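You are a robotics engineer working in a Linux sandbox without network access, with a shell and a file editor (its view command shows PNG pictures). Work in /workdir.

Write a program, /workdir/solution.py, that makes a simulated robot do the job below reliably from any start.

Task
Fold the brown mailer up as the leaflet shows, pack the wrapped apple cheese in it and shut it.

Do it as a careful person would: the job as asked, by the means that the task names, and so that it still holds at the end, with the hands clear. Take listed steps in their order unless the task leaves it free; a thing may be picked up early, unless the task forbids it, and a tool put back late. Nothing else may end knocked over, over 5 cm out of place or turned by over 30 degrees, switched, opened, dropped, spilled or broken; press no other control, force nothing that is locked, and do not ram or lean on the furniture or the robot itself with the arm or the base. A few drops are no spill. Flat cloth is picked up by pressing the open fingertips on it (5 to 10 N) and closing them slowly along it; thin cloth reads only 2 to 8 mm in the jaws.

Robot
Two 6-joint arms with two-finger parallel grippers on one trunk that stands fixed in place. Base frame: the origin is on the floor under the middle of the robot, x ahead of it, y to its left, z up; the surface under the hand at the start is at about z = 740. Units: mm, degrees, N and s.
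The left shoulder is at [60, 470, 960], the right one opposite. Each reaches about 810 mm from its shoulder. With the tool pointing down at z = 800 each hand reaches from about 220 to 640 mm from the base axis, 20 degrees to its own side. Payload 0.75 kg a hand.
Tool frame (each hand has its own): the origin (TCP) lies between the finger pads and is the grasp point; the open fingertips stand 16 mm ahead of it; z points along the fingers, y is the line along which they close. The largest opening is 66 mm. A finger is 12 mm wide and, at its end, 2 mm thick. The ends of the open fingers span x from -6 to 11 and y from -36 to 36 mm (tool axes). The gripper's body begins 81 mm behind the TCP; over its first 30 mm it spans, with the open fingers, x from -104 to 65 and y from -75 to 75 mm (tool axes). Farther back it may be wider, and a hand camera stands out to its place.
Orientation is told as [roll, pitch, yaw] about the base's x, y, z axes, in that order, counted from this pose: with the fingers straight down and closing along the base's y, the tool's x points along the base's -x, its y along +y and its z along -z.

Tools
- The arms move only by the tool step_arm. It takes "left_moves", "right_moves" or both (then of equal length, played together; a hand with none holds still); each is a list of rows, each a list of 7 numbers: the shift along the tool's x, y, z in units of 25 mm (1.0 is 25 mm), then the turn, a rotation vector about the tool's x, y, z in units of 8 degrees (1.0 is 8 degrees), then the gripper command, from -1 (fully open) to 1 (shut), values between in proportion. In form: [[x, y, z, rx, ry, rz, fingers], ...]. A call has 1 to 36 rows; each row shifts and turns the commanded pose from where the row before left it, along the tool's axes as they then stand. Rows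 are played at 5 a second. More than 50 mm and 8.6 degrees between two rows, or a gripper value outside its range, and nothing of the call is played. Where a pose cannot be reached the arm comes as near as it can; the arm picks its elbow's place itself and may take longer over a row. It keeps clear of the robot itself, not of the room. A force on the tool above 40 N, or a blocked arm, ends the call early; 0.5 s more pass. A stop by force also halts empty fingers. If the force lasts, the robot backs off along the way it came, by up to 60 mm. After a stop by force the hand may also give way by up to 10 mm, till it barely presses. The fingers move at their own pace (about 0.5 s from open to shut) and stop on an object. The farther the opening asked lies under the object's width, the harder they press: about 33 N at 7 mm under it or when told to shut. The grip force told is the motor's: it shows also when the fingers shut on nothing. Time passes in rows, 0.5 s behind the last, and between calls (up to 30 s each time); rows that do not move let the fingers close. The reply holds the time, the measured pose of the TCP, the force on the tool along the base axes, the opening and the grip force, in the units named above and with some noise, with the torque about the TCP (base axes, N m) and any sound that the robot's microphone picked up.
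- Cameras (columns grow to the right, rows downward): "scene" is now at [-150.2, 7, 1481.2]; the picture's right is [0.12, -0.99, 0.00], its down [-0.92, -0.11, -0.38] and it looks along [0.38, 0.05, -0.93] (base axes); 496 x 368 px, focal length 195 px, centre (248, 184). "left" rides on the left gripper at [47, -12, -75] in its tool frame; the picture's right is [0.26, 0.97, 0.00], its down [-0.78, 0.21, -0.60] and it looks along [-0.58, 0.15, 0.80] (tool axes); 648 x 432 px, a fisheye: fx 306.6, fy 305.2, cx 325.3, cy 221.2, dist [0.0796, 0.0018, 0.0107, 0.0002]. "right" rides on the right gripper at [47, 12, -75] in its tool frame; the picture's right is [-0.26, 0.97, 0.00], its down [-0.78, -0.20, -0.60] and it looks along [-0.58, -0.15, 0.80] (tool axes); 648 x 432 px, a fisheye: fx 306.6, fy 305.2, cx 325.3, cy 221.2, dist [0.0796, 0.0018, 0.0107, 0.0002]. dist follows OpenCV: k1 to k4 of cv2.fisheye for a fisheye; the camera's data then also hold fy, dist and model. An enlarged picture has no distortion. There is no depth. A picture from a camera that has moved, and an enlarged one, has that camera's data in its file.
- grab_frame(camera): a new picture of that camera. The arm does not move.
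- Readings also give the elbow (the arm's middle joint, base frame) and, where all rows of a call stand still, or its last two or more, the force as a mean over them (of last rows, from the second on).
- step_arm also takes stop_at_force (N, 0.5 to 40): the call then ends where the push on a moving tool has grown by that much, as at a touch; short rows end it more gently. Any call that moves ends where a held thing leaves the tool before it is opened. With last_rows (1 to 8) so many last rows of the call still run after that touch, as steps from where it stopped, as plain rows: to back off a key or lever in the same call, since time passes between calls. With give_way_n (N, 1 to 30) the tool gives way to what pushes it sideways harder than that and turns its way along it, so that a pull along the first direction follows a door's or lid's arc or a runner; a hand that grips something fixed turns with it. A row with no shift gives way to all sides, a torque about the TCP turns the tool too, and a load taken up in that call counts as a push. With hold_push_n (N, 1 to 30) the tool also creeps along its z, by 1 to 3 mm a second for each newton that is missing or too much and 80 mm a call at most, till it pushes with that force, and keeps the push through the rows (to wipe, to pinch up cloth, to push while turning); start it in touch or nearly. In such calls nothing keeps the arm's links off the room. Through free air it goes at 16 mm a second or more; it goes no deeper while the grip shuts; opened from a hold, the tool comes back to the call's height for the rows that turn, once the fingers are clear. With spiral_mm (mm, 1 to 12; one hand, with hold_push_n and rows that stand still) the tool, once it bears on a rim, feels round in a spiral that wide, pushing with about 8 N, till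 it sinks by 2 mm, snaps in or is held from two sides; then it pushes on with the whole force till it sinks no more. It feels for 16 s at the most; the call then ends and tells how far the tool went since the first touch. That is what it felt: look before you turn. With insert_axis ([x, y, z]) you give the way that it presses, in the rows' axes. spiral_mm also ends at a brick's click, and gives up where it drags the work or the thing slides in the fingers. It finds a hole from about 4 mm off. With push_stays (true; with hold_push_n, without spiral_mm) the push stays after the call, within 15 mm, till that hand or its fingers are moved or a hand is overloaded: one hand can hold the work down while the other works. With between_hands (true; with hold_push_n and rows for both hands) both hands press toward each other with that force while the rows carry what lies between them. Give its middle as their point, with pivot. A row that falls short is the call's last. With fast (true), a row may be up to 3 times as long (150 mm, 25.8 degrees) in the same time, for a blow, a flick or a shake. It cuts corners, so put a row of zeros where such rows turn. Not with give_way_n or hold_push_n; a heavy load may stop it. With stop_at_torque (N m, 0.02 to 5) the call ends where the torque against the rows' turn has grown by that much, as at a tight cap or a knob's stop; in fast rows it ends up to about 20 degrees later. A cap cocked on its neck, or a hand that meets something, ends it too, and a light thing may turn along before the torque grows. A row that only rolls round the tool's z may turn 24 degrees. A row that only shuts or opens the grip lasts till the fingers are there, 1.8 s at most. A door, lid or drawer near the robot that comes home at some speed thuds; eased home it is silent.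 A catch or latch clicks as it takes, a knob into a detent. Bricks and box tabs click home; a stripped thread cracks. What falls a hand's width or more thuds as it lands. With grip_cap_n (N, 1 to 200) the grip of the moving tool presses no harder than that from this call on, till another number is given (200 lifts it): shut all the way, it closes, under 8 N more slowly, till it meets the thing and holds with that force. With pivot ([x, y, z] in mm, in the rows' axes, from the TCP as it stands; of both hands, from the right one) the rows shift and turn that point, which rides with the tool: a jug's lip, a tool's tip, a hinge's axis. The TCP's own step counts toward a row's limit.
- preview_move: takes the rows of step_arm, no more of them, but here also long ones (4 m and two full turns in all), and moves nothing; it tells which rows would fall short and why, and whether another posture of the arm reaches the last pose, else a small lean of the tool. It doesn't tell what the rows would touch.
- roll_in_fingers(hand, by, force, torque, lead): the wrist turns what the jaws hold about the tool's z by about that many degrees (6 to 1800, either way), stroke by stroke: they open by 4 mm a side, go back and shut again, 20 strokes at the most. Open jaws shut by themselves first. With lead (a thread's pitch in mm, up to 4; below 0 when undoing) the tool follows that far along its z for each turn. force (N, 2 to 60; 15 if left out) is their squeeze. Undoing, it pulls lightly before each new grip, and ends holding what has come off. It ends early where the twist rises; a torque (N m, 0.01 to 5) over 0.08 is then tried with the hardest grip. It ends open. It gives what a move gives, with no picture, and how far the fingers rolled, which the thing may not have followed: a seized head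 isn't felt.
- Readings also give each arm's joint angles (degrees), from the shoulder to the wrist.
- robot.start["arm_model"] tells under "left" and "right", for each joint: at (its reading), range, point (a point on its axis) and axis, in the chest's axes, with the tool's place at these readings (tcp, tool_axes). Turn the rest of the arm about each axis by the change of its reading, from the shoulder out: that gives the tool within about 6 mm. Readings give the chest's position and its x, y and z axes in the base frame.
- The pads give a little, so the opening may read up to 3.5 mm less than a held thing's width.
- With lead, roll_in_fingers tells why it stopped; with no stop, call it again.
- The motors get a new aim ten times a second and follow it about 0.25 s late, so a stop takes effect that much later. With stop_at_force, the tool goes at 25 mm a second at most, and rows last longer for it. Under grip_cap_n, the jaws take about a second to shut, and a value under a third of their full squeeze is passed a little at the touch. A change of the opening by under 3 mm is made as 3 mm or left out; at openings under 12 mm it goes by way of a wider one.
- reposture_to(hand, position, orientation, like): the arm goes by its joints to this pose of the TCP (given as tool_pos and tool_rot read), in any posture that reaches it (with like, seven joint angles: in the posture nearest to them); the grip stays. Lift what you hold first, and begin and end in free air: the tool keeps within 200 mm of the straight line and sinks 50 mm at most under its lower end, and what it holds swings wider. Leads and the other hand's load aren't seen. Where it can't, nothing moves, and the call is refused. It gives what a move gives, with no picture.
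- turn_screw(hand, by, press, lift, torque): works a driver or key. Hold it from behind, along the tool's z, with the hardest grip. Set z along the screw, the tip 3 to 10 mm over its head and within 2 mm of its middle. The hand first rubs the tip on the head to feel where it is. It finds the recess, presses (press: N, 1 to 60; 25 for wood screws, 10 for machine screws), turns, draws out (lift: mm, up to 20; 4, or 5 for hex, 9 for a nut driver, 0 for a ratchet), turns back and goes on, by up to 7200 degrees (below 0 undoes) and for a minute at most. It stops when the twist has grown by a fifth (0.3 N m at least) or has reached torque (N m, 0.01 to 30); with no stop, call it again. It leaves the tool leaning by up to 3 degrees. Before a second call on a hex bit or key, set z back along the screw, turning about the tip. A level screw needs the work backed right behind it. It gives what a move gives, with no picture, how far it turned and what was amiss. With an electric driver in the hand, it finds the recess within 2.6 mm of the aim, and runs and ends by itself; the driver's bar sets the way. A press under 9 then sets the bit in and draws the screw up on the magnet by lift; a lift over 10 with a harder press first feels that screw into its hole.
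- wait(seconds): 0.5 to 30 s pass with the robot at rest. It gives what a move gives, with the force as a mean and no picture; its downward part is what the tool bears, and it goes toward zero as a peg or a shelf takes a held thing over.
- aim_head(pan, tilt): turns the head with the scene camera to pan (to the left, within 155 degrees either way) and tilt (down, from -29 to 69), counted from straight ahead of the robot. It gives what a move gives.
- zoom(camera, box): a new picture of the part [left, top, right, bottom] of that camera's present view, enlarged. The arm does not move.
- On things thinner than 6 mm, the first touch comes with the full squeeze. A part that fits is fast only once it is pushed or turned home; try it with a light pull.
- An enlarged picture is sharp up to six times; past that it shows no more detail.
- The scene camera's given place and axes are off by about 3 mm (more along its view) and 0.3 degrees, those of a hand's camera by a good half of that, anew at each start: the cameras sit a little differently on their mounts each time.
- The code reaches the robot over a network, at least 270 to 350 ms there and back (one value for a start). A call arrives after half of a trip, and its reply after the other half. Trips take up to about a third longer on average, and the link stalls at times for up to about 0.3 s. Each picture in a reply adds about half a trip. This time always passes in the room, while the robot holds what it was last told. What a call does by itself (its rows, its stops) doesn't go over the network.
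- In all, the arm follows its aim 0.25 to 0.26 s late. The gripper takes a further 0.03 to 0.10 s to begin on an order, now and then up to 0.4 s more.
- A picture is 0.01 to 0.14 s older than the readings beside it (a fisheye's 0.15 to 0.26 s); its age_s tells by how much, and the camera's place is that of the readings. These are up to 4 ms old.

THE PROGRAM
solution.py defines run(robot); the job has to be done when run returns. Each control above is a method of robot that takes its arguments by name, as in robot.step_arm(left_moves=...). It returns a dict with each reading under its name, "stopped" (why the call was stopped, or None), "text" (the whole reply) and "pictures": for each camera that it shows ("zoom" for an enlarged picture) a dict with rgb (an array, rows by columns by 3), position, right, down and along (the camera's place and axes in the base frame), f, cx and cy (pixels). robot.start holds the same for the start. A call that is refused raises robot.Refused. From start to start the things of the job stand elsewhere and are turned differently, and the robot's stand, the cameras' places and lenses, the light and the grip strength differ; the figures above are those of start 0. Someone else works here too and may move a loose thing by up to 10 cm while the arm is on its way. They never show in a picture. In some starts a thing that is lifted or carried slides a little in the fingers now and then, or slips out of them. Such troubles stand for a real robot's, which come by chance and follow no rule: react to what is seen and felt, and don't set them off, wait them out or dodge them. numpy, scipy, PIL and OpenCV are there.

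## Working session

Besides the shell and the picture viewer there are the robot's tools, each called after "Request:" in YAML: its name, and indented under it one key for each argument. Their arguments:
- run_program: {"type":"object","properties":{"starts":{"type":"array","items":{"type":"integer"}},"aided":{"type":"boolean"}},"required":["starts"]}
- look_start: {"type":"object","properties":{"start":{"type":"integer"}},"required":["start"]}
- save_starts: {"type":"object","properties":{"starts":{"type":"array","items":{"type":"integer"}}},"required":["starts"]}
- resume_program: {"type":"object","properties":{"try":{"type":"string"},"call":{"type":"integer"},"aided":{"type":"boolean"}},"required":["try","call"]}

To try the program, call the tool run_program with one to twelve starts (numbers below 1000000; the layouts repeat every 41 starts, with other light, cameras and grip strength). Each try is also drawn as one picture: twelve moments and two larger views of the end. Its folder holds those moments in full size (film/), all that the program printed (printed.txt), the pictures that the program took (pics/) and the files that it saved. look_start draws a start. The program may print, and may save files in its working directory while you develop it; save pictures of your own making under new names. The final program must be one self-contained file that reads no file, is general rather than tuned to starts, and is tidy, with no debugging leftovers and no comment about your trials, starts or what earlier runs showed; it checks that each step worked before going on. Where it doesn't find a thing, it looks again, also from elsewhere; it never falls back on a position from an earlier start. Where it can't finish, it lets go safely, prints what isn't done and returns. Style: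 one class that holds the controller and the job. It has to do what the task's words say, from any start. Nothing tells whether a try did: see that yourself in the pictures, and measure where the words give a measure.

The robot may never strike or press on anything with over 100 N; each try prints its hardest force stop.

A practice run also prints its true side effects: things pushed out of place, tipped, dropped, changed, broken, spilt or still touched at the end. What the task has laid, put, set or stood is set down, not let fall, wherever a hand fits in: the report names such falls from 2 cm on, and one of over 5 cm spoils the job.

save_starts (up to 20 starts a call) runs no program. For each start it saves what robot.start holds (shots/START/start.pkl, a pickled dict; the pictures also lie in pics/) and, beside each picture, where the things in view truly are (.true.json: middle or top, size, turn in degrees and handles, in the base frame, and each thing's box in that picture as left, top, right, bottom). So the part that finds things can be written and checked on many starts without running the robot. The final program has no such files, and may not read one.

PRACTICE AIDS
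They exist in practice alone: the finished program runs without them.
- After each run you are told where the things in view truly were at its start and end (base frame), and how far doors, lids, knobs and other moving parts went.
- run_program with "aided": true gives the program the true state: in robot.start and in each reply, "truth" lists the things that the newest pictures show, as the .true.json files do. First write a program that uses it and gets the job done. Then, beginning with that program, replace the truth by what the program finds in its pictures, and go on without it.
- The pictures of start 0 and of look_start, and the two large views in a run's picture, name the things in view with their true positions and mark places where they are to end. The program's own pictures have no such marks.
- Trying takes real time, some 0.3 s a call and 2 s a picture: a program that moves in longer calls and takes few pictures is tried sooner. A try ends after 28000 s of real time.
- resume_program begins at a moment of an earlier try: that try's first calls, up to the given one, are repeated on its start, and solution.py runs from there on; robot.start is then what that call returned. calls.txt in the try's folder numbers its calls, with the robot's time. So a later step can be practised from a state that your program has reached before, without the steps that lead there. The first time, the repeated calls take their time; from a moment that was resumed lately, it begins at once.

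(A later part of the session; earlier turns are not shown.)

Request:
run_program:
  starts: [24]
  aided: true

```text
start 24: the program ran to its end; ended at 9 s after 9 calls; force stops 0; side effects: none; picture: runs/005_start24/film.png
truly, at the start (base frame, mm): brown mailer middle [398.0, 213.0, 741.0], turned -80.0 degrees; wrapped apple cheese middle [420.0, -170.0, 756.0], turned -90.0 degrees; brown mailer inside top [402.0, 214.0, 743.0], turned -80.0 degrees; brown mailer right front ear middle [329.0, 77.0, 741.0], turned to -0.0 degrees (shut 90.0, open 0.0); brown mailer right inner wall middle [433.0, 17.0, 741.0], turned to 0.0 degrees (shut 90.0, open 0.0); brown mailer right wall top middle [427.0, 51.0, 741.0], turned to 0.0 degrees (shut 90.0, open 0.0); brown mailer right outer wall middle [421.0, 85.0, 741.0], turned to 0.0 degrees (shut 90.0, open 0.0); brown mailer left outer wall middle [376.0, 341.0, 741.0], turned to 0.0 degrees (shut 90.0, open 0.0); brown mailer left back ear middle [467.0, 350.0, 741.0], turned to 0.0 degrees (shut 90.0, open 0.0); brown mailer left wall top middle [370.0, 376.0, 741.0], turned to 0.0 degrees (shut 90.0, open 0.0); brown mailer left inner wall middle [364.0, 409.0, 741.0], turned to 0.0 degrees (shut 90.0, open 0.0); brown mailer back wall middle [490.0, 230.0, 741.0], turned to -0.0 degrees (shut 90.0, open 0.0); brown mailer left front ear middle [287.0, 318.0, 741.0], turned to -0.0 degrees (shut 90.0, open 0.0); brown mailer left lid wing middle [562.0, 354.0, 741.0], turned to 0.0 degrees (shut 90.0, open 0.0); brown mailer front wall middle [307.0, 197.0, 741.0], turned to 0.0 degrees (shut 90.0, open 0.0); brown mailer lid middle [580.0, 245.0, 741.0], turned to 0.0 degrees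 (shut 90.0, open 0.0)
truly, at the end (base frame, mm): brown mailer middle [398.0, 213.0, 741.0], turned -80.0 degrees; wrapped apple cheese middle [420.0, -170.0, 756.0], turned -90.0 degrees; brown mailer inside top [402.0, 214.0, 743.0], turned -80.0 degrees; brown mailer left inner wall middle [364.0, 409.0, 741.0], turned to 0.0 degrees (shut 90.0, open 0.0); brown mailer left wall top middle [370.0, 376.0, 741.0], turned to 0.0 degrees (shut 90.0, open 0.0); brown mailer left outer wall middle [376.0, 341.0, 741.0], turned to 0.0 degrees (shut 90.0, open 0.0); brown mailer left front ear middle [287.0, 318.0, 741.0], turned to -0.0 degrees (shut 90.0, open 0.0); brown mailer left back ear middle [467.0, 350.0, 741.0], turned to 0.0 degrees (shut 90.0, open 0.0); brown mailer left lid wing middle [562.0, 354.0, 741.0], turned to 0.0 degrees (shut 90.0, open 0.0); brown mailer front wall middle [307.0, 197.0, 741.0], turned to 0.0 degrees (shut 90.0, open 0.0); brown mailer back wall middle [490.0, 230.0, 741.0], turned to -0.0 degrees (shut 90.0, open 0.0)
truly, parts that move: brown mailer right front ear turns from 90 (shut) to 0 (open) degrees: -0 at the start, -0 to -0 on the way, -0 at the end; brown mailer right inner wall turns from 90 (shut) to 0 (open) degrees: 0 at the start, 0 to 0 on the way, 0 at the end; brown mailer right wall top turns from 90 (shut) to 0 (open) degrees: 0 at the start, 0 to 0 on the way, 0 at the end; brown mailer right outer wall turns from 90 (shut) to 0 (open) degrees: 0 at the start, 0 to 0 on the way, 0 at the end; brown mailer left outer wall turns from 90 (shut) to 0 (open) degrees: 0 at the start, 0 to 0 on the way, 0 at the end; brown mailer left back ear turns from 90 (shut) to 0 (open) degrees: 0 at the start, 0 to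 0 on the way, 0 at the end; brown mailer left wall top turns from 90 (shut) to 0 (open) degrees: 0 at the start, 0 to 0 on the way, 0 at the end; brown mailer left inner wall turns from 90 (shut) to 0 (open) degrees: 0 at the start, 0 to 0 on the way, 0 at the end
.0, 741.0], 'handles': [[571.0, 379.0, 741.0]], 'moves': 'turns', 'axis': [0.98, 0.17, 0.0], 'pivot': [563.0, 331.0, 741.0], 'now': 0.0, 'shut_open': [90.0, 0.0]}, {'name': 'brown mailer front wall', 'centre': [307.0, 197.0, 741.0], 'moves': 'turns', 'axis': [-0.17, 0.98, 0.0], 'pivot': [338.0, 203.0, 741.0], 'now': 0.0, 'shut_open': [90.0, 0.0]}, {'name': 'brown mailer lid', 'centre': [580.0, 245.0, 741.0], 'moves': 'turns', 'axis': [0.17, -0.98, 0.0], 'pivot': [521.0, 235.0, 741.0], 'now': 0.0, 'shut_open': [90.0, 0.0]}, {'name': 'brown mailer right back ear', 'centre': [510.0, 109.0, 741.0], 'handles': [[510.0, 86.0, 741.0]], 'moves': 'turns', 'axis': [-0.98, -0.17, 0.0], 'pivot': [507.0, 136.0, 741.0], 'now': 0.0, 'shut_open': [90.0, 0.0]}, {'name': 'brown mailer right outer wall', 'centre': [421.0, 85.0, 741.0], 'moves': 'turns', 'axis': [-0.98, -0.17, 0.0], 'pivot': [415.0, 117.0, 741.0], 'now': 0.0, 'shut_open': [90.0, 0.0]}, {'name': 'brown mailer tuck flap', 'centre': [666.0, 261.0, 741.0], 'handles': [[686.0, 264.0, 741.0]], 'moves': 'turns', 'axis': [0.17, -0.98, 0.0], 'pivot': [639.0, 256.0, 741.0], 'now': 0.0, 'shut_open': [90.0, 0.0]}, {'name': 'brown mailer right lid wing', 'centre': [600.0, 137.0, 741.0], 'handles': [[617.0, 117.0, 741.0]], 'moves': 'turns', 'axis': [-0.98, -0.17, 0.0], 'pivot': [594.0, 159.0, 741.0], 'now': 0.0, 'shut_open': [90.0, 0.0]}], 'pictures': []}
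time_s: 5.3
left_tool_pos: [331.1, 559.0, 998.8]
left_tool_rot: [-0.6, 0.1, 0.1]
left_contact_force: [6.7, 2.1, 1.6]
left_wrist_torque: [0.02, 0.06, 0.05]
left_width: 65.9
left_grip_force: 0.1
left_joint angles: [-18.6, -12.3, 0.0, 115.3, 0.6, 77.4, -18.6]
left_elbow: [55.0, 468.0, 1266.0]
right_tool_pos: [330.4, -347.8, 997.3]
right_tool_rot: [0.5, 0.4, -0.3]
right_contact_force: [5.8, 3.8, 0.7]
right_wrist_torque: [-0.03, -0.03, -0.09]
right_width: 65.9
right_grip_force: 0.0
right_joint angles: [23.9, -10.2, 0.0, 113.5, 0.7, 76.9, 24.0]
right_elbow: [64.9, -467.9, 1266.1]
left joints allow a turn about the tool's z of: [150.0, -190.0]
chest position: [0.0, 0.0, 960.0]
chest axes: [[1.0, 0.0, 0.0], [0.0, 1.0, 0.0], [0.0, 0.0, 1.0]]
head pan, tilt: [-0.3, 51.2]
taken
4.09 times; it has an f, cx and cy of its own {'position': array([-1.3110e+02, -4.0000e-01,  1.5005e+03]), 'right': array([-0.0044, -1.    ,  0.    ]), 'down': array([-0.7791,  0.0034, -0.6269]), 'along': array([ 0.6269, -0.0028, -0.7791]), 'f': 1052.9, 'cx': 219.4, 'cy': 547.9, 'age_s': 0.111} (368, 496, 3)
```

```bash
cd /workdir; ls -R runs/005_start24; head -c 1500 runs/005_start24/printed.txt; cat runs/005_start24/calls.txt | cut -c1-200; python3 -c "
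from PIL import Image
import glob,numpy as np
f=sorted(glob.glob('runs/005_start24/pics/*zoom*.png'));print(f)
ims=[Image.open(x).convert('RGB') for x in f]
W=Image.new('RGB',(496*3,368*2))
for i,m in enumerate(ims): W.paste(m,((i%3)*496,(i//3)*368))
W.save('pics/a.png')"
```

```text
runs/005_start24:
calls.txt
film
film.png
pics
printed.txt
solution.py

runs/005_start24/film:
00_0s.png
01_0s.png
02_5s.png
03_5s.png
04_5s.png
05_5s.png
06_6s.png
07_6s.png
08_6s.png
09_6s.png
10_9s.png
11_9s.png

runs/005_start24/pics:
000_left.json
000_left.png
000_right.json
000_right.png
000_scene.json
000_scene.png
004_scene.json
004_scene.png
005_zoom.json
005_zoom.png
006_zoom.json
006_zoom.png
007_zoom.json
007_zoom.png
008_zoom.json
008_zoom.png
009_zoom.json
009_zoom.png
010_zoom.json
010_zoom.png
['Refused', 'start']
time_s: 2.7
left_tool_pos: [420.8, 336.9, 1029.0]
left_tool_rot: [0.3, 1.1, -0.1]
left_contact_force: [0.0, -1.1, 0.6]
left_wrist_torque: [0.02, -0.03, 0.07]
left_width: 65.9
left_grip_force: 0.0
left_joint angles: [20.2, 5.8, 0.0, 88.7, 0.1, 86.7, 20.0]
left_elbow: [143.9, 438.9, 1252.1]
right_tool_pos: [330.8, -347.3, 997.6]
right_tool_rot: [0.5, 0.3, -0.4]
right_contact_force: [5.0, 3.0, 1.4]
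right_wrist_torque: [-0.06, -0.09, -0.03]
right_width: 65.9
right_grip_force: 0.0
right_joint angles: [24.0, -10.2, 0.0, 113.3, 0.6, 76.9, 24.2]
right_elbow: [64.9, -467.9, 1266.1]
right joints allow a turn about the tool's z of: [150.0, -190.0]
chest position: [0.0, 0.0, 960.0]
chest axes: [[1.0, 0.0, 0.0], [0.0, 1.0, 0.0], [0.0, 0.0, 1.0]]
head pan, tilt: [-0.3, 51.2]
{'stopped': None, 'text': ['t', 'i', 'm'], 'time_s': 2.7, 'left_tool_pos': [420.8, 336.9, 1029.0], 'left_tool_rot': [0.3, 1.1, -0.1], 'left_contact_force': [0.0, -1.1, 0.6], 'left_wrist_torqu1 2.7 s step_arm
2 5.3 s step_arm
3 5.6 s grab_frame
4 6.1 s zoom
5 6.5 s zoom
6 7.0 s zoom
7 7.5 s zoom
8 8.0 s zoom
9 8.4 s zoom
['runs/005_start24/pics/005_zoom.png', 'runs/005_start24/pics/006_zoom.png', 'runs/005_start24/pics/007_zoom.png', 'runs/005_start24/pics/008_zoom.png', 'runs/005_start24/pics/009_zoom.png', 'runs/005_start24/pics/010_zoom.png']
```

View /workdir/pics/a.png

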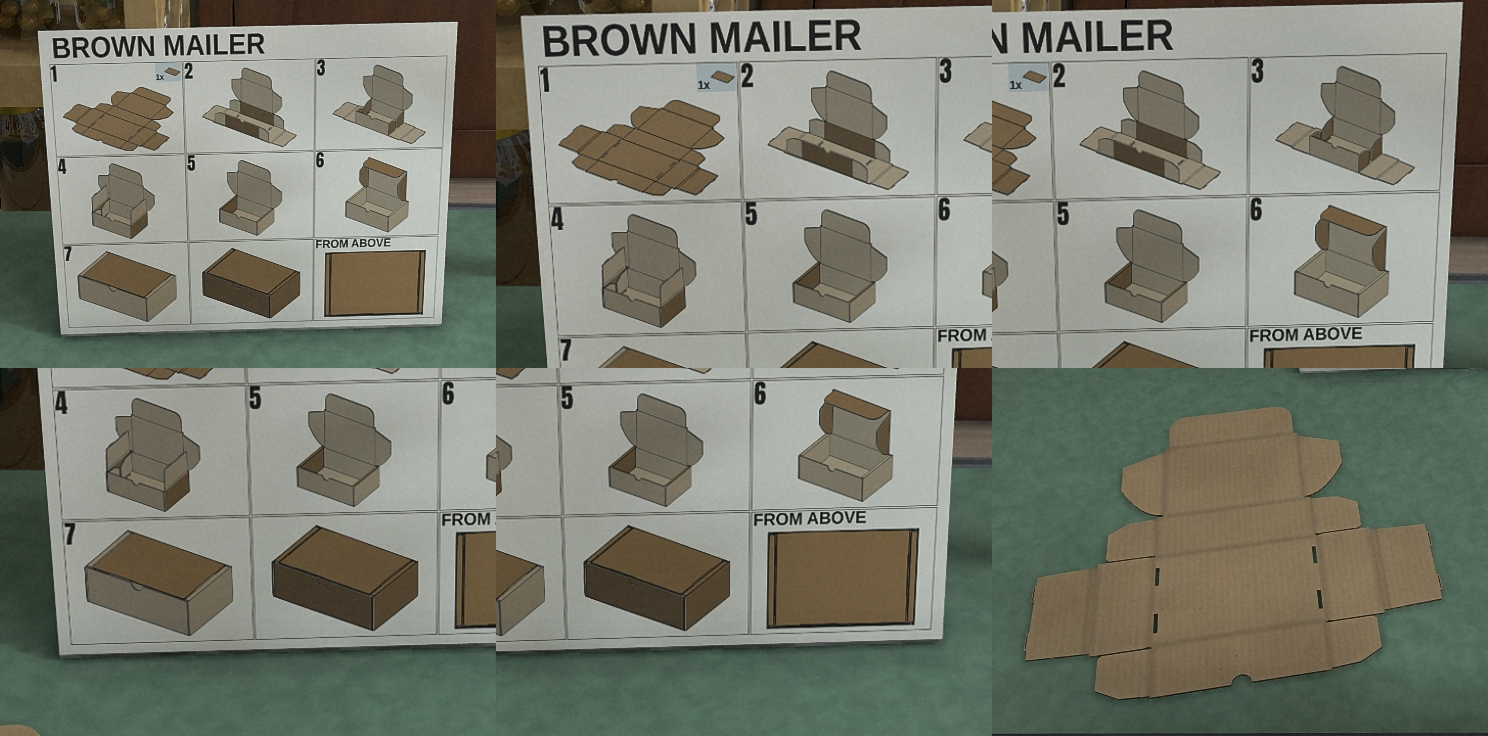

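View /workdir/runs/005_start24/film.png

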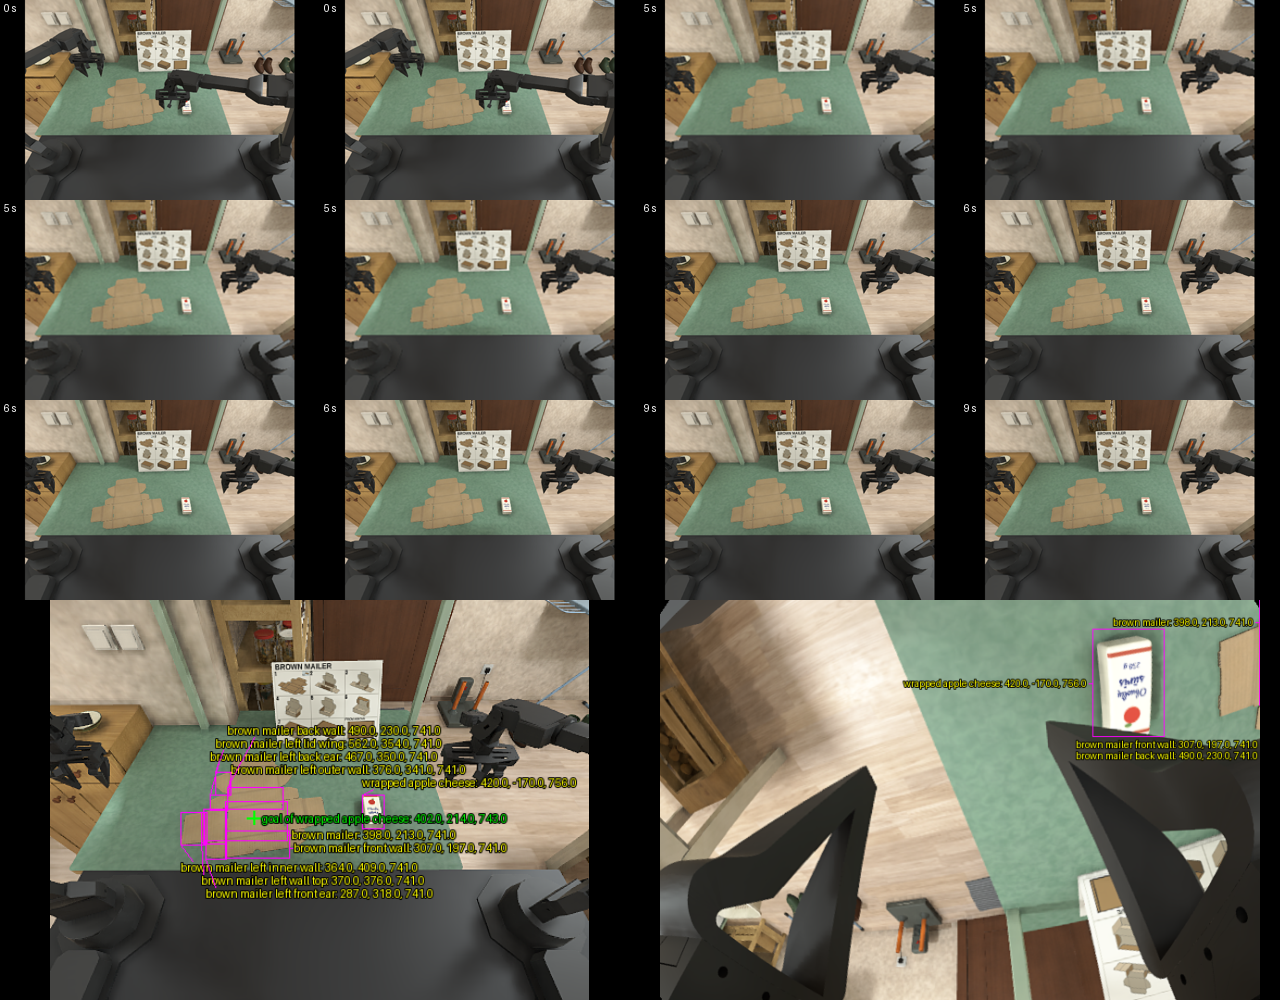

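```bash
cd /workdir; cat > geo.py <<'E'
import json,pickle,numpy as np,collections,cv2
from PIL import Image
D=collections.defaultdict(list)
for s in range(41):
    th={}
    for c in ['scene','left','right']:
        for t in json.load(open(f'shots/{s}/pics/000_{c}.true.json'))['things']: th[t['name']]=t
    m=th['brown mailer'];a=np.radians(m['yaw']+90)
    R=np.array([[np.cos(a),np.sin(a),0],[-np.sin(a),np.cos(a),0],[0,0,1]]);c=np.array(m['centre'])*[1,1,0]
    for n,t in th.items():
        for k in('centre','pivot','top'):
            if k in t and 'mailer' in n: D[n,k].append(R@(np.array(t[k])-c))
        if 'handles' in t: D[n,'h'].append(R@(np.array(t['handles'][0])-c))
for k in sorted(D): print(k,len(D[k]),np.mean(D[k],0).round(1))
j=json.load(open('runs/005_start24/pics/010_zoom.json'));im=np.array(Image.open('runs/005_start24/pics/010_zoom.png').convert('RGB'))
a=np.radians(10);S=2.0
X,Y=np.meshgrid(np.arange(330,-150,-1/S),np.arange(260,-260,-1/S),indexing='ij')
P=np.stack([398+X*np.cos(a)-Y*np.sin(a),213+X*np.sin(a)+Y*np.cos(a),743+0*X],-1)-j['position']
u=j['cx']+j['f']*(P@j['right'])/(P@j['along']);v=j['cy']+j['f']*(P@j['down'])/(P@j['along'])
o=cv2.remap(im,u.astype('f4'),v.astype('f4'),cv2.INTER_CUBIC)
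for x in range(-150,330,50):
    cv2.putText(o,str(x),(0,int((330-x)*S)),0,.4,(255,255,0));cv2.line(o,(0,int((330-x)*S)),(30,int((330-x)*S)),(255,255,0))
Image.fromarray(o).save('pics/a.png')
E
python3 geo.py; python3 -c "import cv2,scipy,numpy;print(cv2.__version__,scipy.__version__,numpy.__version__)"; python3 -c "import matplotlib" ; python3 -c "import mujoco"; which gcc g++ cc
```

```text
('brown mailer', 'centre') 41 [  0.   0. 741.]
('brown mailer back wall', 'centre') 41 [9.31e+01 1.00e-01 7.41e+02]
('brown mailer back wall', 'pivot') 41 [6.14e+01 1.00e-01 7.41e+02]
('brown mailer front wall', 'centre') 33 [-9.29e+01  2.00e-01  7.41e+02]
('brown mailer front wall', 'pivot') 33 [-6.16e+01  1.00e-01  7.41e+02]
('brown mailer inside', 'top') 41 [  3.9   0.  743. ]
('brown mailer left back ear', 'centre') 39 [ 91.7 122.4 741. ]
('brown mailer left back ear', 'h') 39 [ 87.7 144.5 741. ]
('brown mailer left back ear', 'pivot') 39 [ 93.7  95.  741. ]
('brown mailer left front ear', 'centre') 38 [-91.6 122.5 741. ]
('brown mailer left front ear', 'h') 38 [-87.6 144.6 741. ]
('brown mailer left front ear', 'pivot') 38 [-93.7  95.  741. ]
('brown mailer left inner wall', 'centre') 41 [  0.  199.2 741. ]
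('brown mailer left inner wall', 'h') 41 [ -0.  222.5 741. ]
('brown mailer left inner wall', 'pivot') 41 [-1.000e-01  1.682e+02  7.410e+02]
('brown mailer left lid wing', 'centre') 28 [185.4 110.4 741. ]
('brown mailer left lid wing', 'h') 28 [198.3 133.  741. ]
('brown mailer left lid wing', 'pivot') 28 [182.8  87.1 741. ]
('brown mailer left outer wall', 'centre') 41 [ -0.  130.1 741. ]
('brown mailer left outer wall', 'pivot') 41 [-1.00e-01  9.83e+01  7.41e+02]
('brown mailer left wall top', 'centre') 41 [  0. 165. 741.]
('brown mailer left wall top', 'pivot') 41 [-1.000e-01  1.615e+02  7.410e+02]
('brown mailer lid', 'centre') 26 [184.5  -0.  741. ]
('brown mailer lid', 'pivot') 26 [1.244e+02 2.000e-01 7.410e+02]
('brown mailer right back ear', 'centre') 30 [  91.7 -122.3  741. ]
('brown mailer right back ear', 'h') 30 [  87.6 -144.3  741. ]
('brown mailer right back ear', 'pivot') 30 [ 93.6 -94.9 741. ]
('brown mailer right front ear', 'centre') 35 [ -91.8 -122.3  741. ]
('brown mailer right front ear', 'h') 35 [ -87.8 -144.3  741. ]
('brown mailer right front ear', 'pivot') 35 [-93.9 -94.7 741. ]
('brown mailer right inner wall', 'centre') 41 [-1.00e-01 -1.99e+02  7.41e+02]
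('brown mailer right inner wall', 'h') 41 [-1.000e-01 -2.223e+02  7.410e+02]
('brown mailer right inner wall', 'pivot') 41 [-1.00e-01 -1.68e+02  7.41e+02]
('brown mailer right lid wing', 'centre') 15 [ 185.4 -110.1  741. ]
('brown mailer right lid wing', 'h') 15 [ 198.3 -132.8  741. ]
('brown mailer right lid wing', 'pivot') 15 [182.7 -86.8 741. ]
('brown mailer right outer wall', 'centre') 40 [-1.000e-01 -1.299e+02  7.410e+02]
('brown mailer right outer wall', 'pivot') 40 [ -0.  -98.3 741. ]
('brown mailer right wall top', 'centre') 41 [  -0.  -164.7  741. ]
('brown mailer right wall top', 'pivot') 41 [-1.000e-01 -1.612e+02  7.410e+02]
('brown mailer tuck flap', 'centre') 3 [272.1  -0.  741. ]
('brown mailer tuck flap', 'h') 3 [ 2.921e+02 -2.000e-01  7.410e+02]
('brown mailer tuck flap', 'pivot') 3 [ 2.441e+02 -1.000e-01  7.410e+02]
4.12.0 1.16.1 2.3.5Traceback (most recent call last):
  File "<string>", line 1, in <module>
    import matplotlib
ModuleNotFoundError: No module named 'matplotlib'
which: no gcc in (/usr/local/sbin:/usr/local/bin:/usr/sbin:/usr/bin:/sbin:/bin)
which: no g++ in (/usr/local/sbin:/usr/local/bin:/usr/sbin:/usr/bin:/sbin:/bin)
which: no cc in (/usr/local/sbin:/usr/local/bin:/usr/sbin:/usr/bin:/sbin:/bin)
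```

View /workdir/pics/a.png

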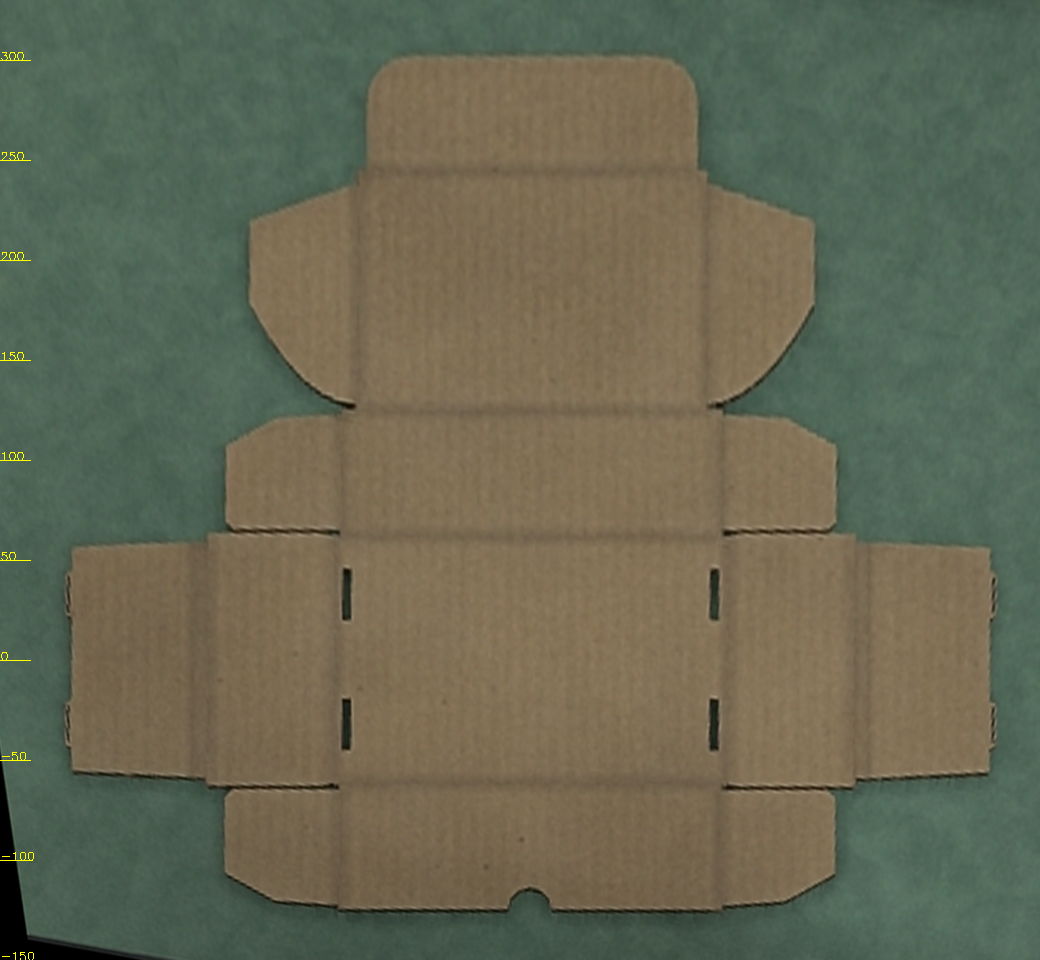

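```bash
cd /workdir
cat > dev.py <<'E'
import numpy as np, json, pickle
from scipy.spatial.transform import Rotation as Rot
np.set_printoptions(precision=1,suppress=True,linewidth=170)
R0=np.diag([-1.,1,-1])
A=lambda *a: np.array(a,float)
def rotm(rpy): return Rot.from_euler('xyz',rpy,degrees=True).as_matrix()@R0
def rpy(R): return Rot.from_matrix(R@R0).as_euler('xyz',degrees=True)
def rv(v): return Rot.from_rotvec(v,degrees=True).as_matrix()
def unit(v): v=np.array(v,float); return v/np.linalg.norm(v)
def frame(z,x=None,y=None):
    z=unit(z)
    if y is not None: x=np.cross(y,z)
    x=np.array(x,float); x=unit(x-z*(x@z)); return np.column_stack([x,np.cross(z,x),z])
class Dev:
    def __init__(s,robot):
        s.r=robot; s.last=robot.start; s.truth={}; s.note(robot.start)
        s.cmd={h:s.pose(h) for h in('left','right')}; s.g={h:1-s.last[h+'_width']/33 for h in s.cmd}
        s.g={h:float(np.clip(v,-1,1)) for h,v in s.g.items()}
    def note(s,r):
        if 'left_tool_pos' in r: s.last=r
        for t in r.get('truth',[]) or []: s.truth[t['name'].replace('brown mailer','').strip() or 'base']=t
        return r
    def pose(s,h): return A(*s.last[h+'_tool_pos']),rotm(s.last[h+'_tool_rot'])
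    def rows(s,h,way,n=None,step=30,turn=7):
        p0,Ra=s.cmd[h]; out=[]; poses=[]
        for w in way:
            p1,Rb=w[0],w[1]; g=w[2] if len(w)>2 else s.g[h]
            if p1 is None: p1=p0
            if Rb is None: Rb=Ra
            p1=A(*p1)
            v=Rot.from_matrix(Ra.T@Rb).as_rotvec(degrees=True)
            k=n or int(max(np.linalg.norm(p1-p0)/step,np.linalg.norm(v)/turn))+1
            R=Ra
            for i in range(k):
                out.append([float(x) for x in list(R.T@(p1-p0)/k/25)+list(v/k/8)+[g]]); R=R@rv(v/k); poses.append((p0+(p1-p0)*(i+1)/k,R))
            p0,Ra=p1,Rb; s.g[h]=g
        return out,poses
    def go(s,left=None,right=None,n=None,step=30,turn=7,say=True,**kw):
        rows={h:s.rows(h,w if isinstance(w,list) else [w],n,step,turn) for h,w in(('left',left),('right',right)) if w is not None}
        N=max(len(v[0]) for v in rows.values())
        for i in range(0,N,36):
            a={}
            for h,(rr,pp) in rows.items():
                rr=rr+[[0,0,0,0,0,0,s.g[h]]]*(N-len(rr)); a[h+'_moves']=rr[i:i+36]
            r=s.note(s.r.step_arm(**a,**kw))
            if r['stopped']: break
        for h,(rr,pp) in rows.items(): s.cmd[h]=s.pose(h) if r['stopped'] else pp[-1]
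        if say:
            for h in rows: s.say(h)
        extra=[l for l in r['text'].split('\n') if not l.startswith(('left_','right_','time_s','chest','head pan','truth')) and 'joints allow' not in l]
        if r['stopped'] or extra: print('   !',r['stopped'],extra)
        return r
    def say(s,h):
        p,R=s.pose(h); c,Rc=s.cmd[h]
        print(f"t{s.last['time_s']} {h[0]} p{p} err{p-c} rot{Rot.from_matrix(R@Rc.T).as_rotvec(degrees=True)} F{A(*s.last[h+'_contact_force'])} w{s.last[h+'_width']}")
    def look(s,cam='scene'): return s.note(s.r.grab_frame(camera=cam))['pictures'][cam]
    def zoom(s,P,size,cam='scene'):
        c=s.scene if hasattr(s,'scene') else s.look(); s.scene=c
        d=A(*P)-c['position']; z=d@c['along']; u=c['cx']+c['f']*(d@c['right'])/z; v=c['cy']+c['f']*(d@c['down'])/z; w=c['f']*size/z/2
        return s.note(s.r.zoom(camera=cam,box=[int(u-w),int(v-w*.742),int(u+w),int(v+w*.742)]))['pictures']['zoom']
    def angles(s):
        print('   ang',{k:round(t['now']) for k,t in s.truth.items() if 'now' in t and abs(t['now'])>.5},s.truth['base']['centre'],s.truth['base']['yaw'],s.truth['base']['tilt'])
E
cat > sheet.py <<'E'
import sys,glob,os
from PIL import Image,ImageDraw
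# usage: sheet.py run pattern cols [scale] [first:last]
run=sorted(glob.glob(f'runs/{sys.argv[1]}*'))[-1] if sys.argv[1]!='-' else sorted(glob.glob('runs/*'),key=os.path.getmtime)[-1]
f=sorted(set(sum([glob.glob(f'{run}/pics/*{p}*.png') for p in sys.argv[2].split(',')],[])))
cols=int(sys.argv[3]);sc=float(sys.argv[4]) if len(sys.argv)>4 else 1
if len(sys.argv)>5: f=eval(f'f[{sys.argv[5]}]')
w,h=int(496*sc),int(368*sc)
W=Image.new('RGB',(w*cols,h*((len(f)+cols-1)//cols)))
for i,x in enumerate(f):
    m=Image.open(x).convert('RGB');k=min(w/m.width,h/m.height);m=m.resize((int(m.width*k),int(m.height*k)),Image.LANCZOS)
    ImageDraw.Draw(m).text((2,2),os.path.basename(x)[:-4],fill=(255,255,0));W.paste(m,((i%cols)*w,(i//cols)*h))
W.save('pics/a.png');print(run,len(f))
E
cat > solution.py <<'E'
import sys; sys.path.insert(0,'/workdir')
from dev import *
def run(robot):
    d=Dev(robot)
    d.go(left=(A(330,400,1000),rotm([0,0,0])))
    d.note(robot.aim_head(pan=0,tilt=45))
    c=d.look(); d.scene=c; print(c['position'])
    P=A(330,-60,1000); view=unit(P-c['position'])
    for k in range(3): d.go(right=(None,None))
    # tool z across the view; show the y-z plane, then the x-z plane
    z=unit(np.cross(view,[0,0,1]))*-1; print(z)
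    R=frame(z,x=-view)
    d.go(right=(P,R,-1)); d.zoom(P-z*70,330); d.look('right')
    d.go(right=(P,R,1),n=4); d.zoom(P-z*70,330); d.zoom(P-z*30,150);d.look('right')
    R=frame(z,y=-view)
    d.go(right=(P,R,1)); d.zoom(P-z*70,330); d.zoom(P-z*30,150)
    R=frame(-view+A(0,1.2,-.7),x=[0,0,-1])
    d.go(right=(P,R,-1)); d.zoom(P-R[:,2]*70,330)
    d.go(right=(A(330,-160,900),rotm([0,0,0])))
    for k in range(4): d.go(right=(d.cmd['right'][0]+A(2,0,0),None))
    for k in range(4): d.go(right=(d.cmd['right'][0]+A(-2,0,0),None))
    for k in range(4): d.go(right=(d.cmd['right'][0]+A(0,0,-2),None))
    for k in range(4): d.go(right=(d.cmd['right'][0]+A(0,0,2),None))
E
```

```text
(no output)
```

Request:
run_program:
  starts: [39]

```text
start 39: the program ran to its end; ended at 44 s after 35 calls; force stops 0; side effects: none; picture: runs/006_start39/film.png
truly, at the start (base frame, mm): brown mailer middle [320.0, 117.0, 741.0], turned -89.0 degrees; wrapped apple cheese middle [266.0, -230.0, 756.0], turned -92.0 degrees; brown mailer inside top [324.0, 117.0, 743.0], turned -89.0 degrees; brown mailer left outer wall middle [316.0, 247.0, 741.0], turned to 0.0 degrees (shut 90.0, open 0.0); brown mailer right inner wall middle [325.0, -82.0, 741.0], turned to 0.0 degrees (shut 90.0, open 0.0); brown mailer back wall middle [413.0, 120.0, 741.0], turned to -0.0 degrees (shut 90.0, open 0.0); brown mailer right wall top middle [324.0, -47.0, 741.0], turned to 0.0 degrees (shut 90.0, open 0.0); brown mailer front wall middle [227.0, 115.0, 741.0], turned to 0.0 degrees (shut 90.0, open 0.0); brown mailer right front ear middle [231.0, -7.0, 741.0], turned to -0.0 degrees (shut 90.0, open 0.0); brown mailer right outer wall middle [323.0, -13.0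, 741.0], turned to 0.0 degrees (shut 90.0, open 0.0); brown mailer left back ear middle [408.0, 242.0, 741.0], turned to 0.0 degrees (shut 90.0, open 0.0); brown mailer left wall top middle [315.0, 282.0, 741.0], turned to 0.0 degrees (shut 90.0, open 0.0); brown mailer left front ear middle [225.0, 237.0, 741.0], turned to -0.0 degrees (shut 90.0, open 0.0); brown mailer left inner wall middle [314.0, 316.0, 741.0], turned to 0.0 degrees (shut 90.0, open 0.0); brown mailer right back ear middle [414.0, -3.0, 741.0], turned to 0.0 degrees (shut 90.0, open 0.0); brown mailer lid middle [504.0, 122.0, 741.0], turned to 0.0 degrees (shut 90.0, open 0.0)
truly, at the end (base frame, mm): brown mailer middle [320.0, 117.0, 741.0], turned -89.0 degrees; wrapped apple cheese middle [266.0, -230.0, 756.0], turned -92.0 degrees; brown mailer inside top [324.0, 117.0, 743.0], turned -89.0 degrees; brown mailer right inner wall middle [325.0, -82.0, 741.0], turned to 0.0 degrees (shut 90.0, open 0.0); brown mailer right wall top middle [324.0, -47.0, 741.0], turned to 0.0 degrees (shut 90.0, open 0.0); brown mailer right outer wall middle [323.0, -13.0, 741.0], turned to 0.0 degrees (shut 90.0, open 0.0); brown mailer right front ear middle [231.0, -7.0, 741.0], turned to -0.0 degrees (shut 90.0, open 0.0); brown mailer right back ear middle [414.0, -3.0, 741.0], turned to 0.0 degrees (shut 90.0, open 0.0); brown mailer left inner wall middle [314.0, 316.0, 741.0], turned to 0.0 degrees (shut 90.0, open 0.0); brown mailer left wall top middle [315.0, 282.0, 741.0], turned to 0.0 degrees (shut 90.0, open 0.0); brown mailer right lid wing middle [508.0, 12.0, 741.0], turned to 0.0 degrees (shut 90.0, open 0.0); brown mailer left outer wall middle [316.0, 247.0, 741.0], turned to 0.0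 degrees (shut 90.0, open 0.0); brown mailer left back ear middle [408.0, 242.0, 741.0], turned to 0.0 degrees (shut 90.0, open 0.0); brown mailer left front ear middle [225.0, 237.0, 741.0], turned to -0.0 degrees (shut 90.0, open 0.0); brown mailer front wall middle [227.0, 115.0, 741.0], turned to 0.0 degrees (shut 90.0, open 0.0); brown mailer back wall middle [413.0, 120.0, 741.0], turned to -0.0 degrees (shut 90.0, open 0.0)
truly, parts that move: brown mailer left outer wall turns from 90 (shut) to 0 (open) degrees: 0 at the start, 0 to 0 on the way, 0 at the end; brown mailer right inner wall turns from 90 (shut) to 0 (open) degrees: 0 at the start, 0 to 0 on the way, 0 at the end; brown mailer back wall turns from 90 (shut) to 0 (open) degrees: -0 at the start, -0 to -0 on the way, -0 at the end; brown mailer right wall top turns from 90 (shut) to 0 (open) degrees: 0 at the start, 0 to 0 on the way, 0 at the end; brown mailer front wall turns from 90 (shut) to 0 (open) degrees: 0 at the start, 0 to 0 on the way, 0 at the end; brown mailer right front ear turns from 90 (shut) to 0 (open) degrees: -0 at the start, -0 to -0 on the way, -0 at the end; brown mailer right outer wall turns from 90 (shut) to 0 (open) degrees: 0 at the start, 0 to 0 on the way, 0 at the end; brown mailer left back ear turns from 90 (shut) to 0 (open) degrees: 0 at the start, 0 to 0 on the way, 0 at the end
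t2.5 l p[330.5 397.5 999.3] err[ 0.5 -2.5 -0.7] rot[-0.3  0.2  0.3] F[ 4.9 -1.4  1.1] w66.0
[-125.7   -0.2 1509. ]
t5.4 r p[ 277.1  -81.  1036.8] err[ 0.3 -0.2 -0.2] rot[-0.1 -0.1  0. ] F[0.6 0.8 1.3] w66.0
t6.4 r p[ 277.   -81.  1036.8] err[ 0.2 -0.2 -0.2] rot[-0.1 -0.2  0. ] F[1.1 1.4 0.8] w66.0
t7.4 r p[ 277.   -81.  1036.8] err[ 0.2 -0.2 -0.2] rot[-0.1 -0.2  0. ] F[0.8 1.6 0.3] w66.0
[ 0.1  1.  -0. ]
t11.2 r p[ 331.4  -60.2 1005.9] err[ 1.4 -0.2  5.9] rot[ 0.3 -0.4  0. ] F[1.4 1.5 3.9] w66.0
t14.3 r p[ 331.4  -59.9 1004.6] err[1.4 0.1 4.6] rot[ 0.3  0.  -0.4] F[1.8 0.5 0.7] w0.0
t19.0 r p[ 331.4  -60.  1003.8] err[1.4 0.  3.8] rot[ 0.6  0.3 -0.3] F[0.9 1.4 2.9] w0.0
t22.5 r p[ 326.7  -58.8 1001.9] err[-3.3  1.2  1.9] rot[ 0.1  0.8 -0.1] F[-6.1 -3.3  2. ] w65.7
t27.8 r p[ 329.3 -162.1  901. ] err[-0.7 -2.1  1. ] rot[ 0.7  0.1 -0.2] F[-4.4 -5.9 -0.3] w65.7
t28.8 r p[ 329.9 -161.5  900.5] err[-2.1 -1.5  0.5] rot[ 0.6  0.2 -0.2] F[-5.4 -6.3 -0.7] w65.7
t29.8 r p[ 331. -160.  901.] err[-3.  0.  1.] rot[ 0.6  0.2 -0.2] F[-6.9 -5.8 -1. ] w65.7
t30.8 r p[ 332.7 -159.3  901.6] err[-3.3  0.7  1.6] rot[ 0.6  0.2 -0.3] F[-5.4 -5.1 -1.1] w65.7
t31.8 r p[ 334.4 -158.8  901.2] err[-3.6  1.2  1.2] rot[ 0.6  0.2 -0.3] F[-5.6 -5.2 -0.5] w65.7
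t32.8 r p[ 334.5 -158.7  901.2] err[-1.5  1.3  1.2] rot[ 0.6  0.2 -0.3] F[-2.7 -2.   0.8] w65.7
t33.8 r p[ 334.7 -158.6  901.2] err[0.7 1.4 1.2] rot[ 0.7  0.1 -0.3] F[0.6 1.6 1. ] w65.7
t34.8 r p[ 334.6 -158.3  901. ] err[2.6 1.7 1. ] rot[ 0.7  0.1 -0.2] F[3.2 2.9 1.8] w65.7
t35.8 r p[ 332.4 -159.3  899. ] err[ 2.4  0.7 -1. ] rot[ 0.5  0.3 -0.2] F[5.2 5.1 0.8] w65.7
t36.8 r p[ 331.6 -158.9  897.6] err[ 1.6  1.1 -0.4] rot[ 0.5  0.2 -0.2] F[5.6 4.8 0.5] w65.7
t37.8 r p[ 331.4 -159.1  896.8] err[1.4 0.9 0.8] rot[ 0.6  0.1 -0.2] F[3.8 3.7 0.6] w65.7
t38.8 r p[ 331.7 -158.7  896.7] err[1.7 1.3 2.7] rot[ 0.8 -0.  -0.2] F[3.  3.9 1.6] w65.7
t39.8 r p[ 331.7 -158.6  895.1] err[1.7 1.4 3.1] rot[ 0.9 -0.1 -0.3] F[2.5 2.1 2.2] w65.7
t40.8 r p[ 331.4 -159.   894.9] err[1.4 1.  0.9] rot[ 0.8 -0.  -0.2] F[1.9 1.3 1. ] w65.7
t41.8 r p[ 330.3 -160.   894.6] err[ 0.3  0.  -1.4] rot[ 0.5  0.2 -0.2] F[ 0.5 -0.9 -0.8] w65.7
t42.8 r p[ 329.6 -160.7  894.9] err[-0.4 -0.7 -3.1] rot[ 0.3  0.4 -0.2] F[ 1.8  0.3 -2. ] w65.7
t43.8 r p[ 328.9 -161.5  895. ] err[-1.1 -1.5 -5. ] rot[ 0.1  0.6 -0.2] F[-0.3 -0.2 -3.5] w65.7
```

```bash
cd /workdir; python3 sheet.py 006 zoom,right 3 1 1:
```

```text
runs/006_start39 8
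```

View /workdir/pics/a.png

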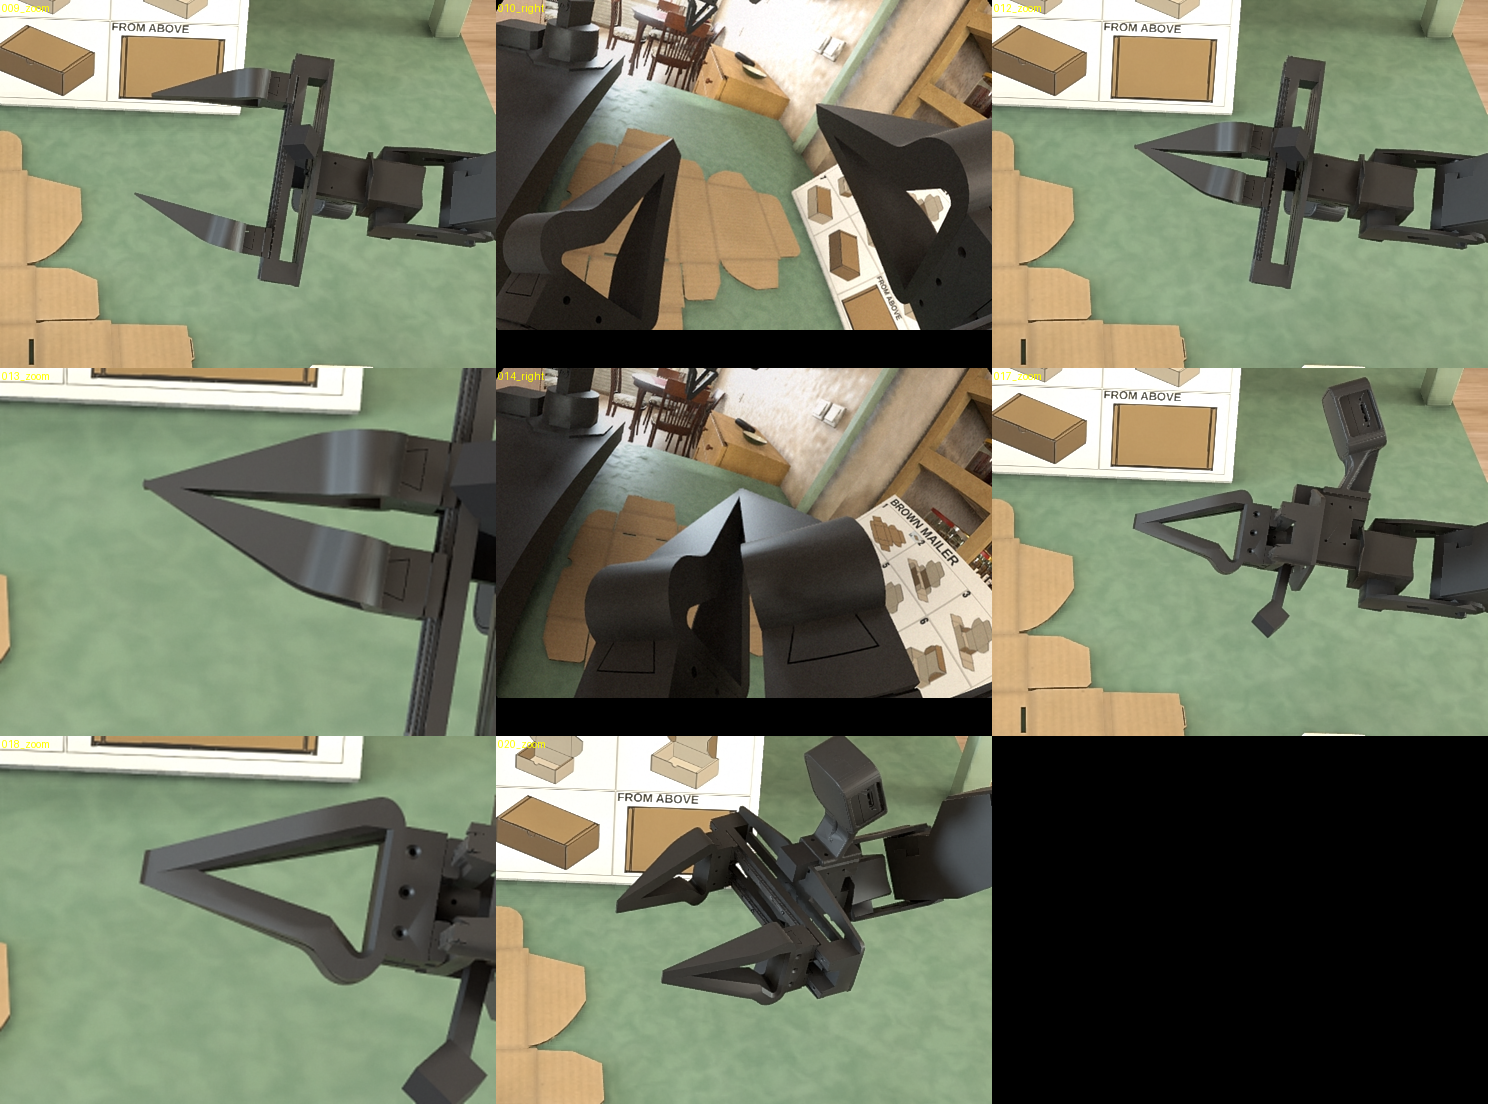

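```bash
cd /workdir; cat >> dev.py <<'E'
    def setbox(s):
        t=s.truth['base']; a=np.radians(t['yaw']+90)
        if 'left inner wall' in s.truth and 'right inner wall' in s.truth and abs(s.truth['right outer wall']['now'])<1 and abs(s.truth['left outer wall']['now'])<1:
            v=A(*s.truth['left inner wall']['centre'])-s.truth['right inner wall']['centre']; a=np.arctan2(-v[0],v[1])
        s.B=rv([0,0,np.degrees(a)]); s.o=A(t['centre'][0],t['centre'][1],740)
    def tip(s,P,R,g=None,off=(0,0,16)):
        R=s.B@R; w=(s.o+s.B@A(*P)-R@A(*off),R)
        return w if g is None else w+(g,)
    def where(s,h,off=(0,0,16)):
        p,R=s.pose(h); return s.B.T@(p+R@A(*off)-s.o)
def aim(az,el,roll=0):
    """tool z points toward azimuth az, el degrees below level; roll 0: y level, camera side (+x) down/back"""
    return rv([0,0,az])@rv([0,-(90-el),0])@R0@rv([0,0,roll])
E
cat > solution.py <<'E'
import sys; sys.path.insert(0,'/workdir')
from dev import *
def run(robot):
    d=Dev(robot)
    d.note(robot.aim_head(pan=10,tilt=55)); d.look(); d.setbox()
    RL=aim(-70,65); RR=aim(90,52,90)
    d.go(left=d.tip((0,40,60),RL,1),right=d.tip((0,-250,60),RR,1))
    d.go(left=d.tip((0,40,15),RL),right=d.tip((0,-250,15),RR))
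    for z in(5,-5,-12):
        d.go(left=d.tip((0,40,z),RL),right=d.tip((0,-250,z+3),RR),step=4); print(d.where('left'),d.where('right'))
    c=d.o+A(0,-130,30)
    d.zoom(c,400)
    for y,z in((-235,-6),(-228,-6),(-222,-5),(-220,5),(-214,20),(-200,45),(-170,70),(-130,85),(-98,90)):
        d.go(right=d.tip((0,y,z),RR),step=4); print(d.where('left'),d.where('right')); d.zoom(c,400); d.angles()
    d.go(right=d.tip((0,-250,120),RR)); d.zoom(c,400); d.angles()
    robot.wait(seconds=10); d.zoom(c,400); d.angles()
E
```

```text
(no output)
```

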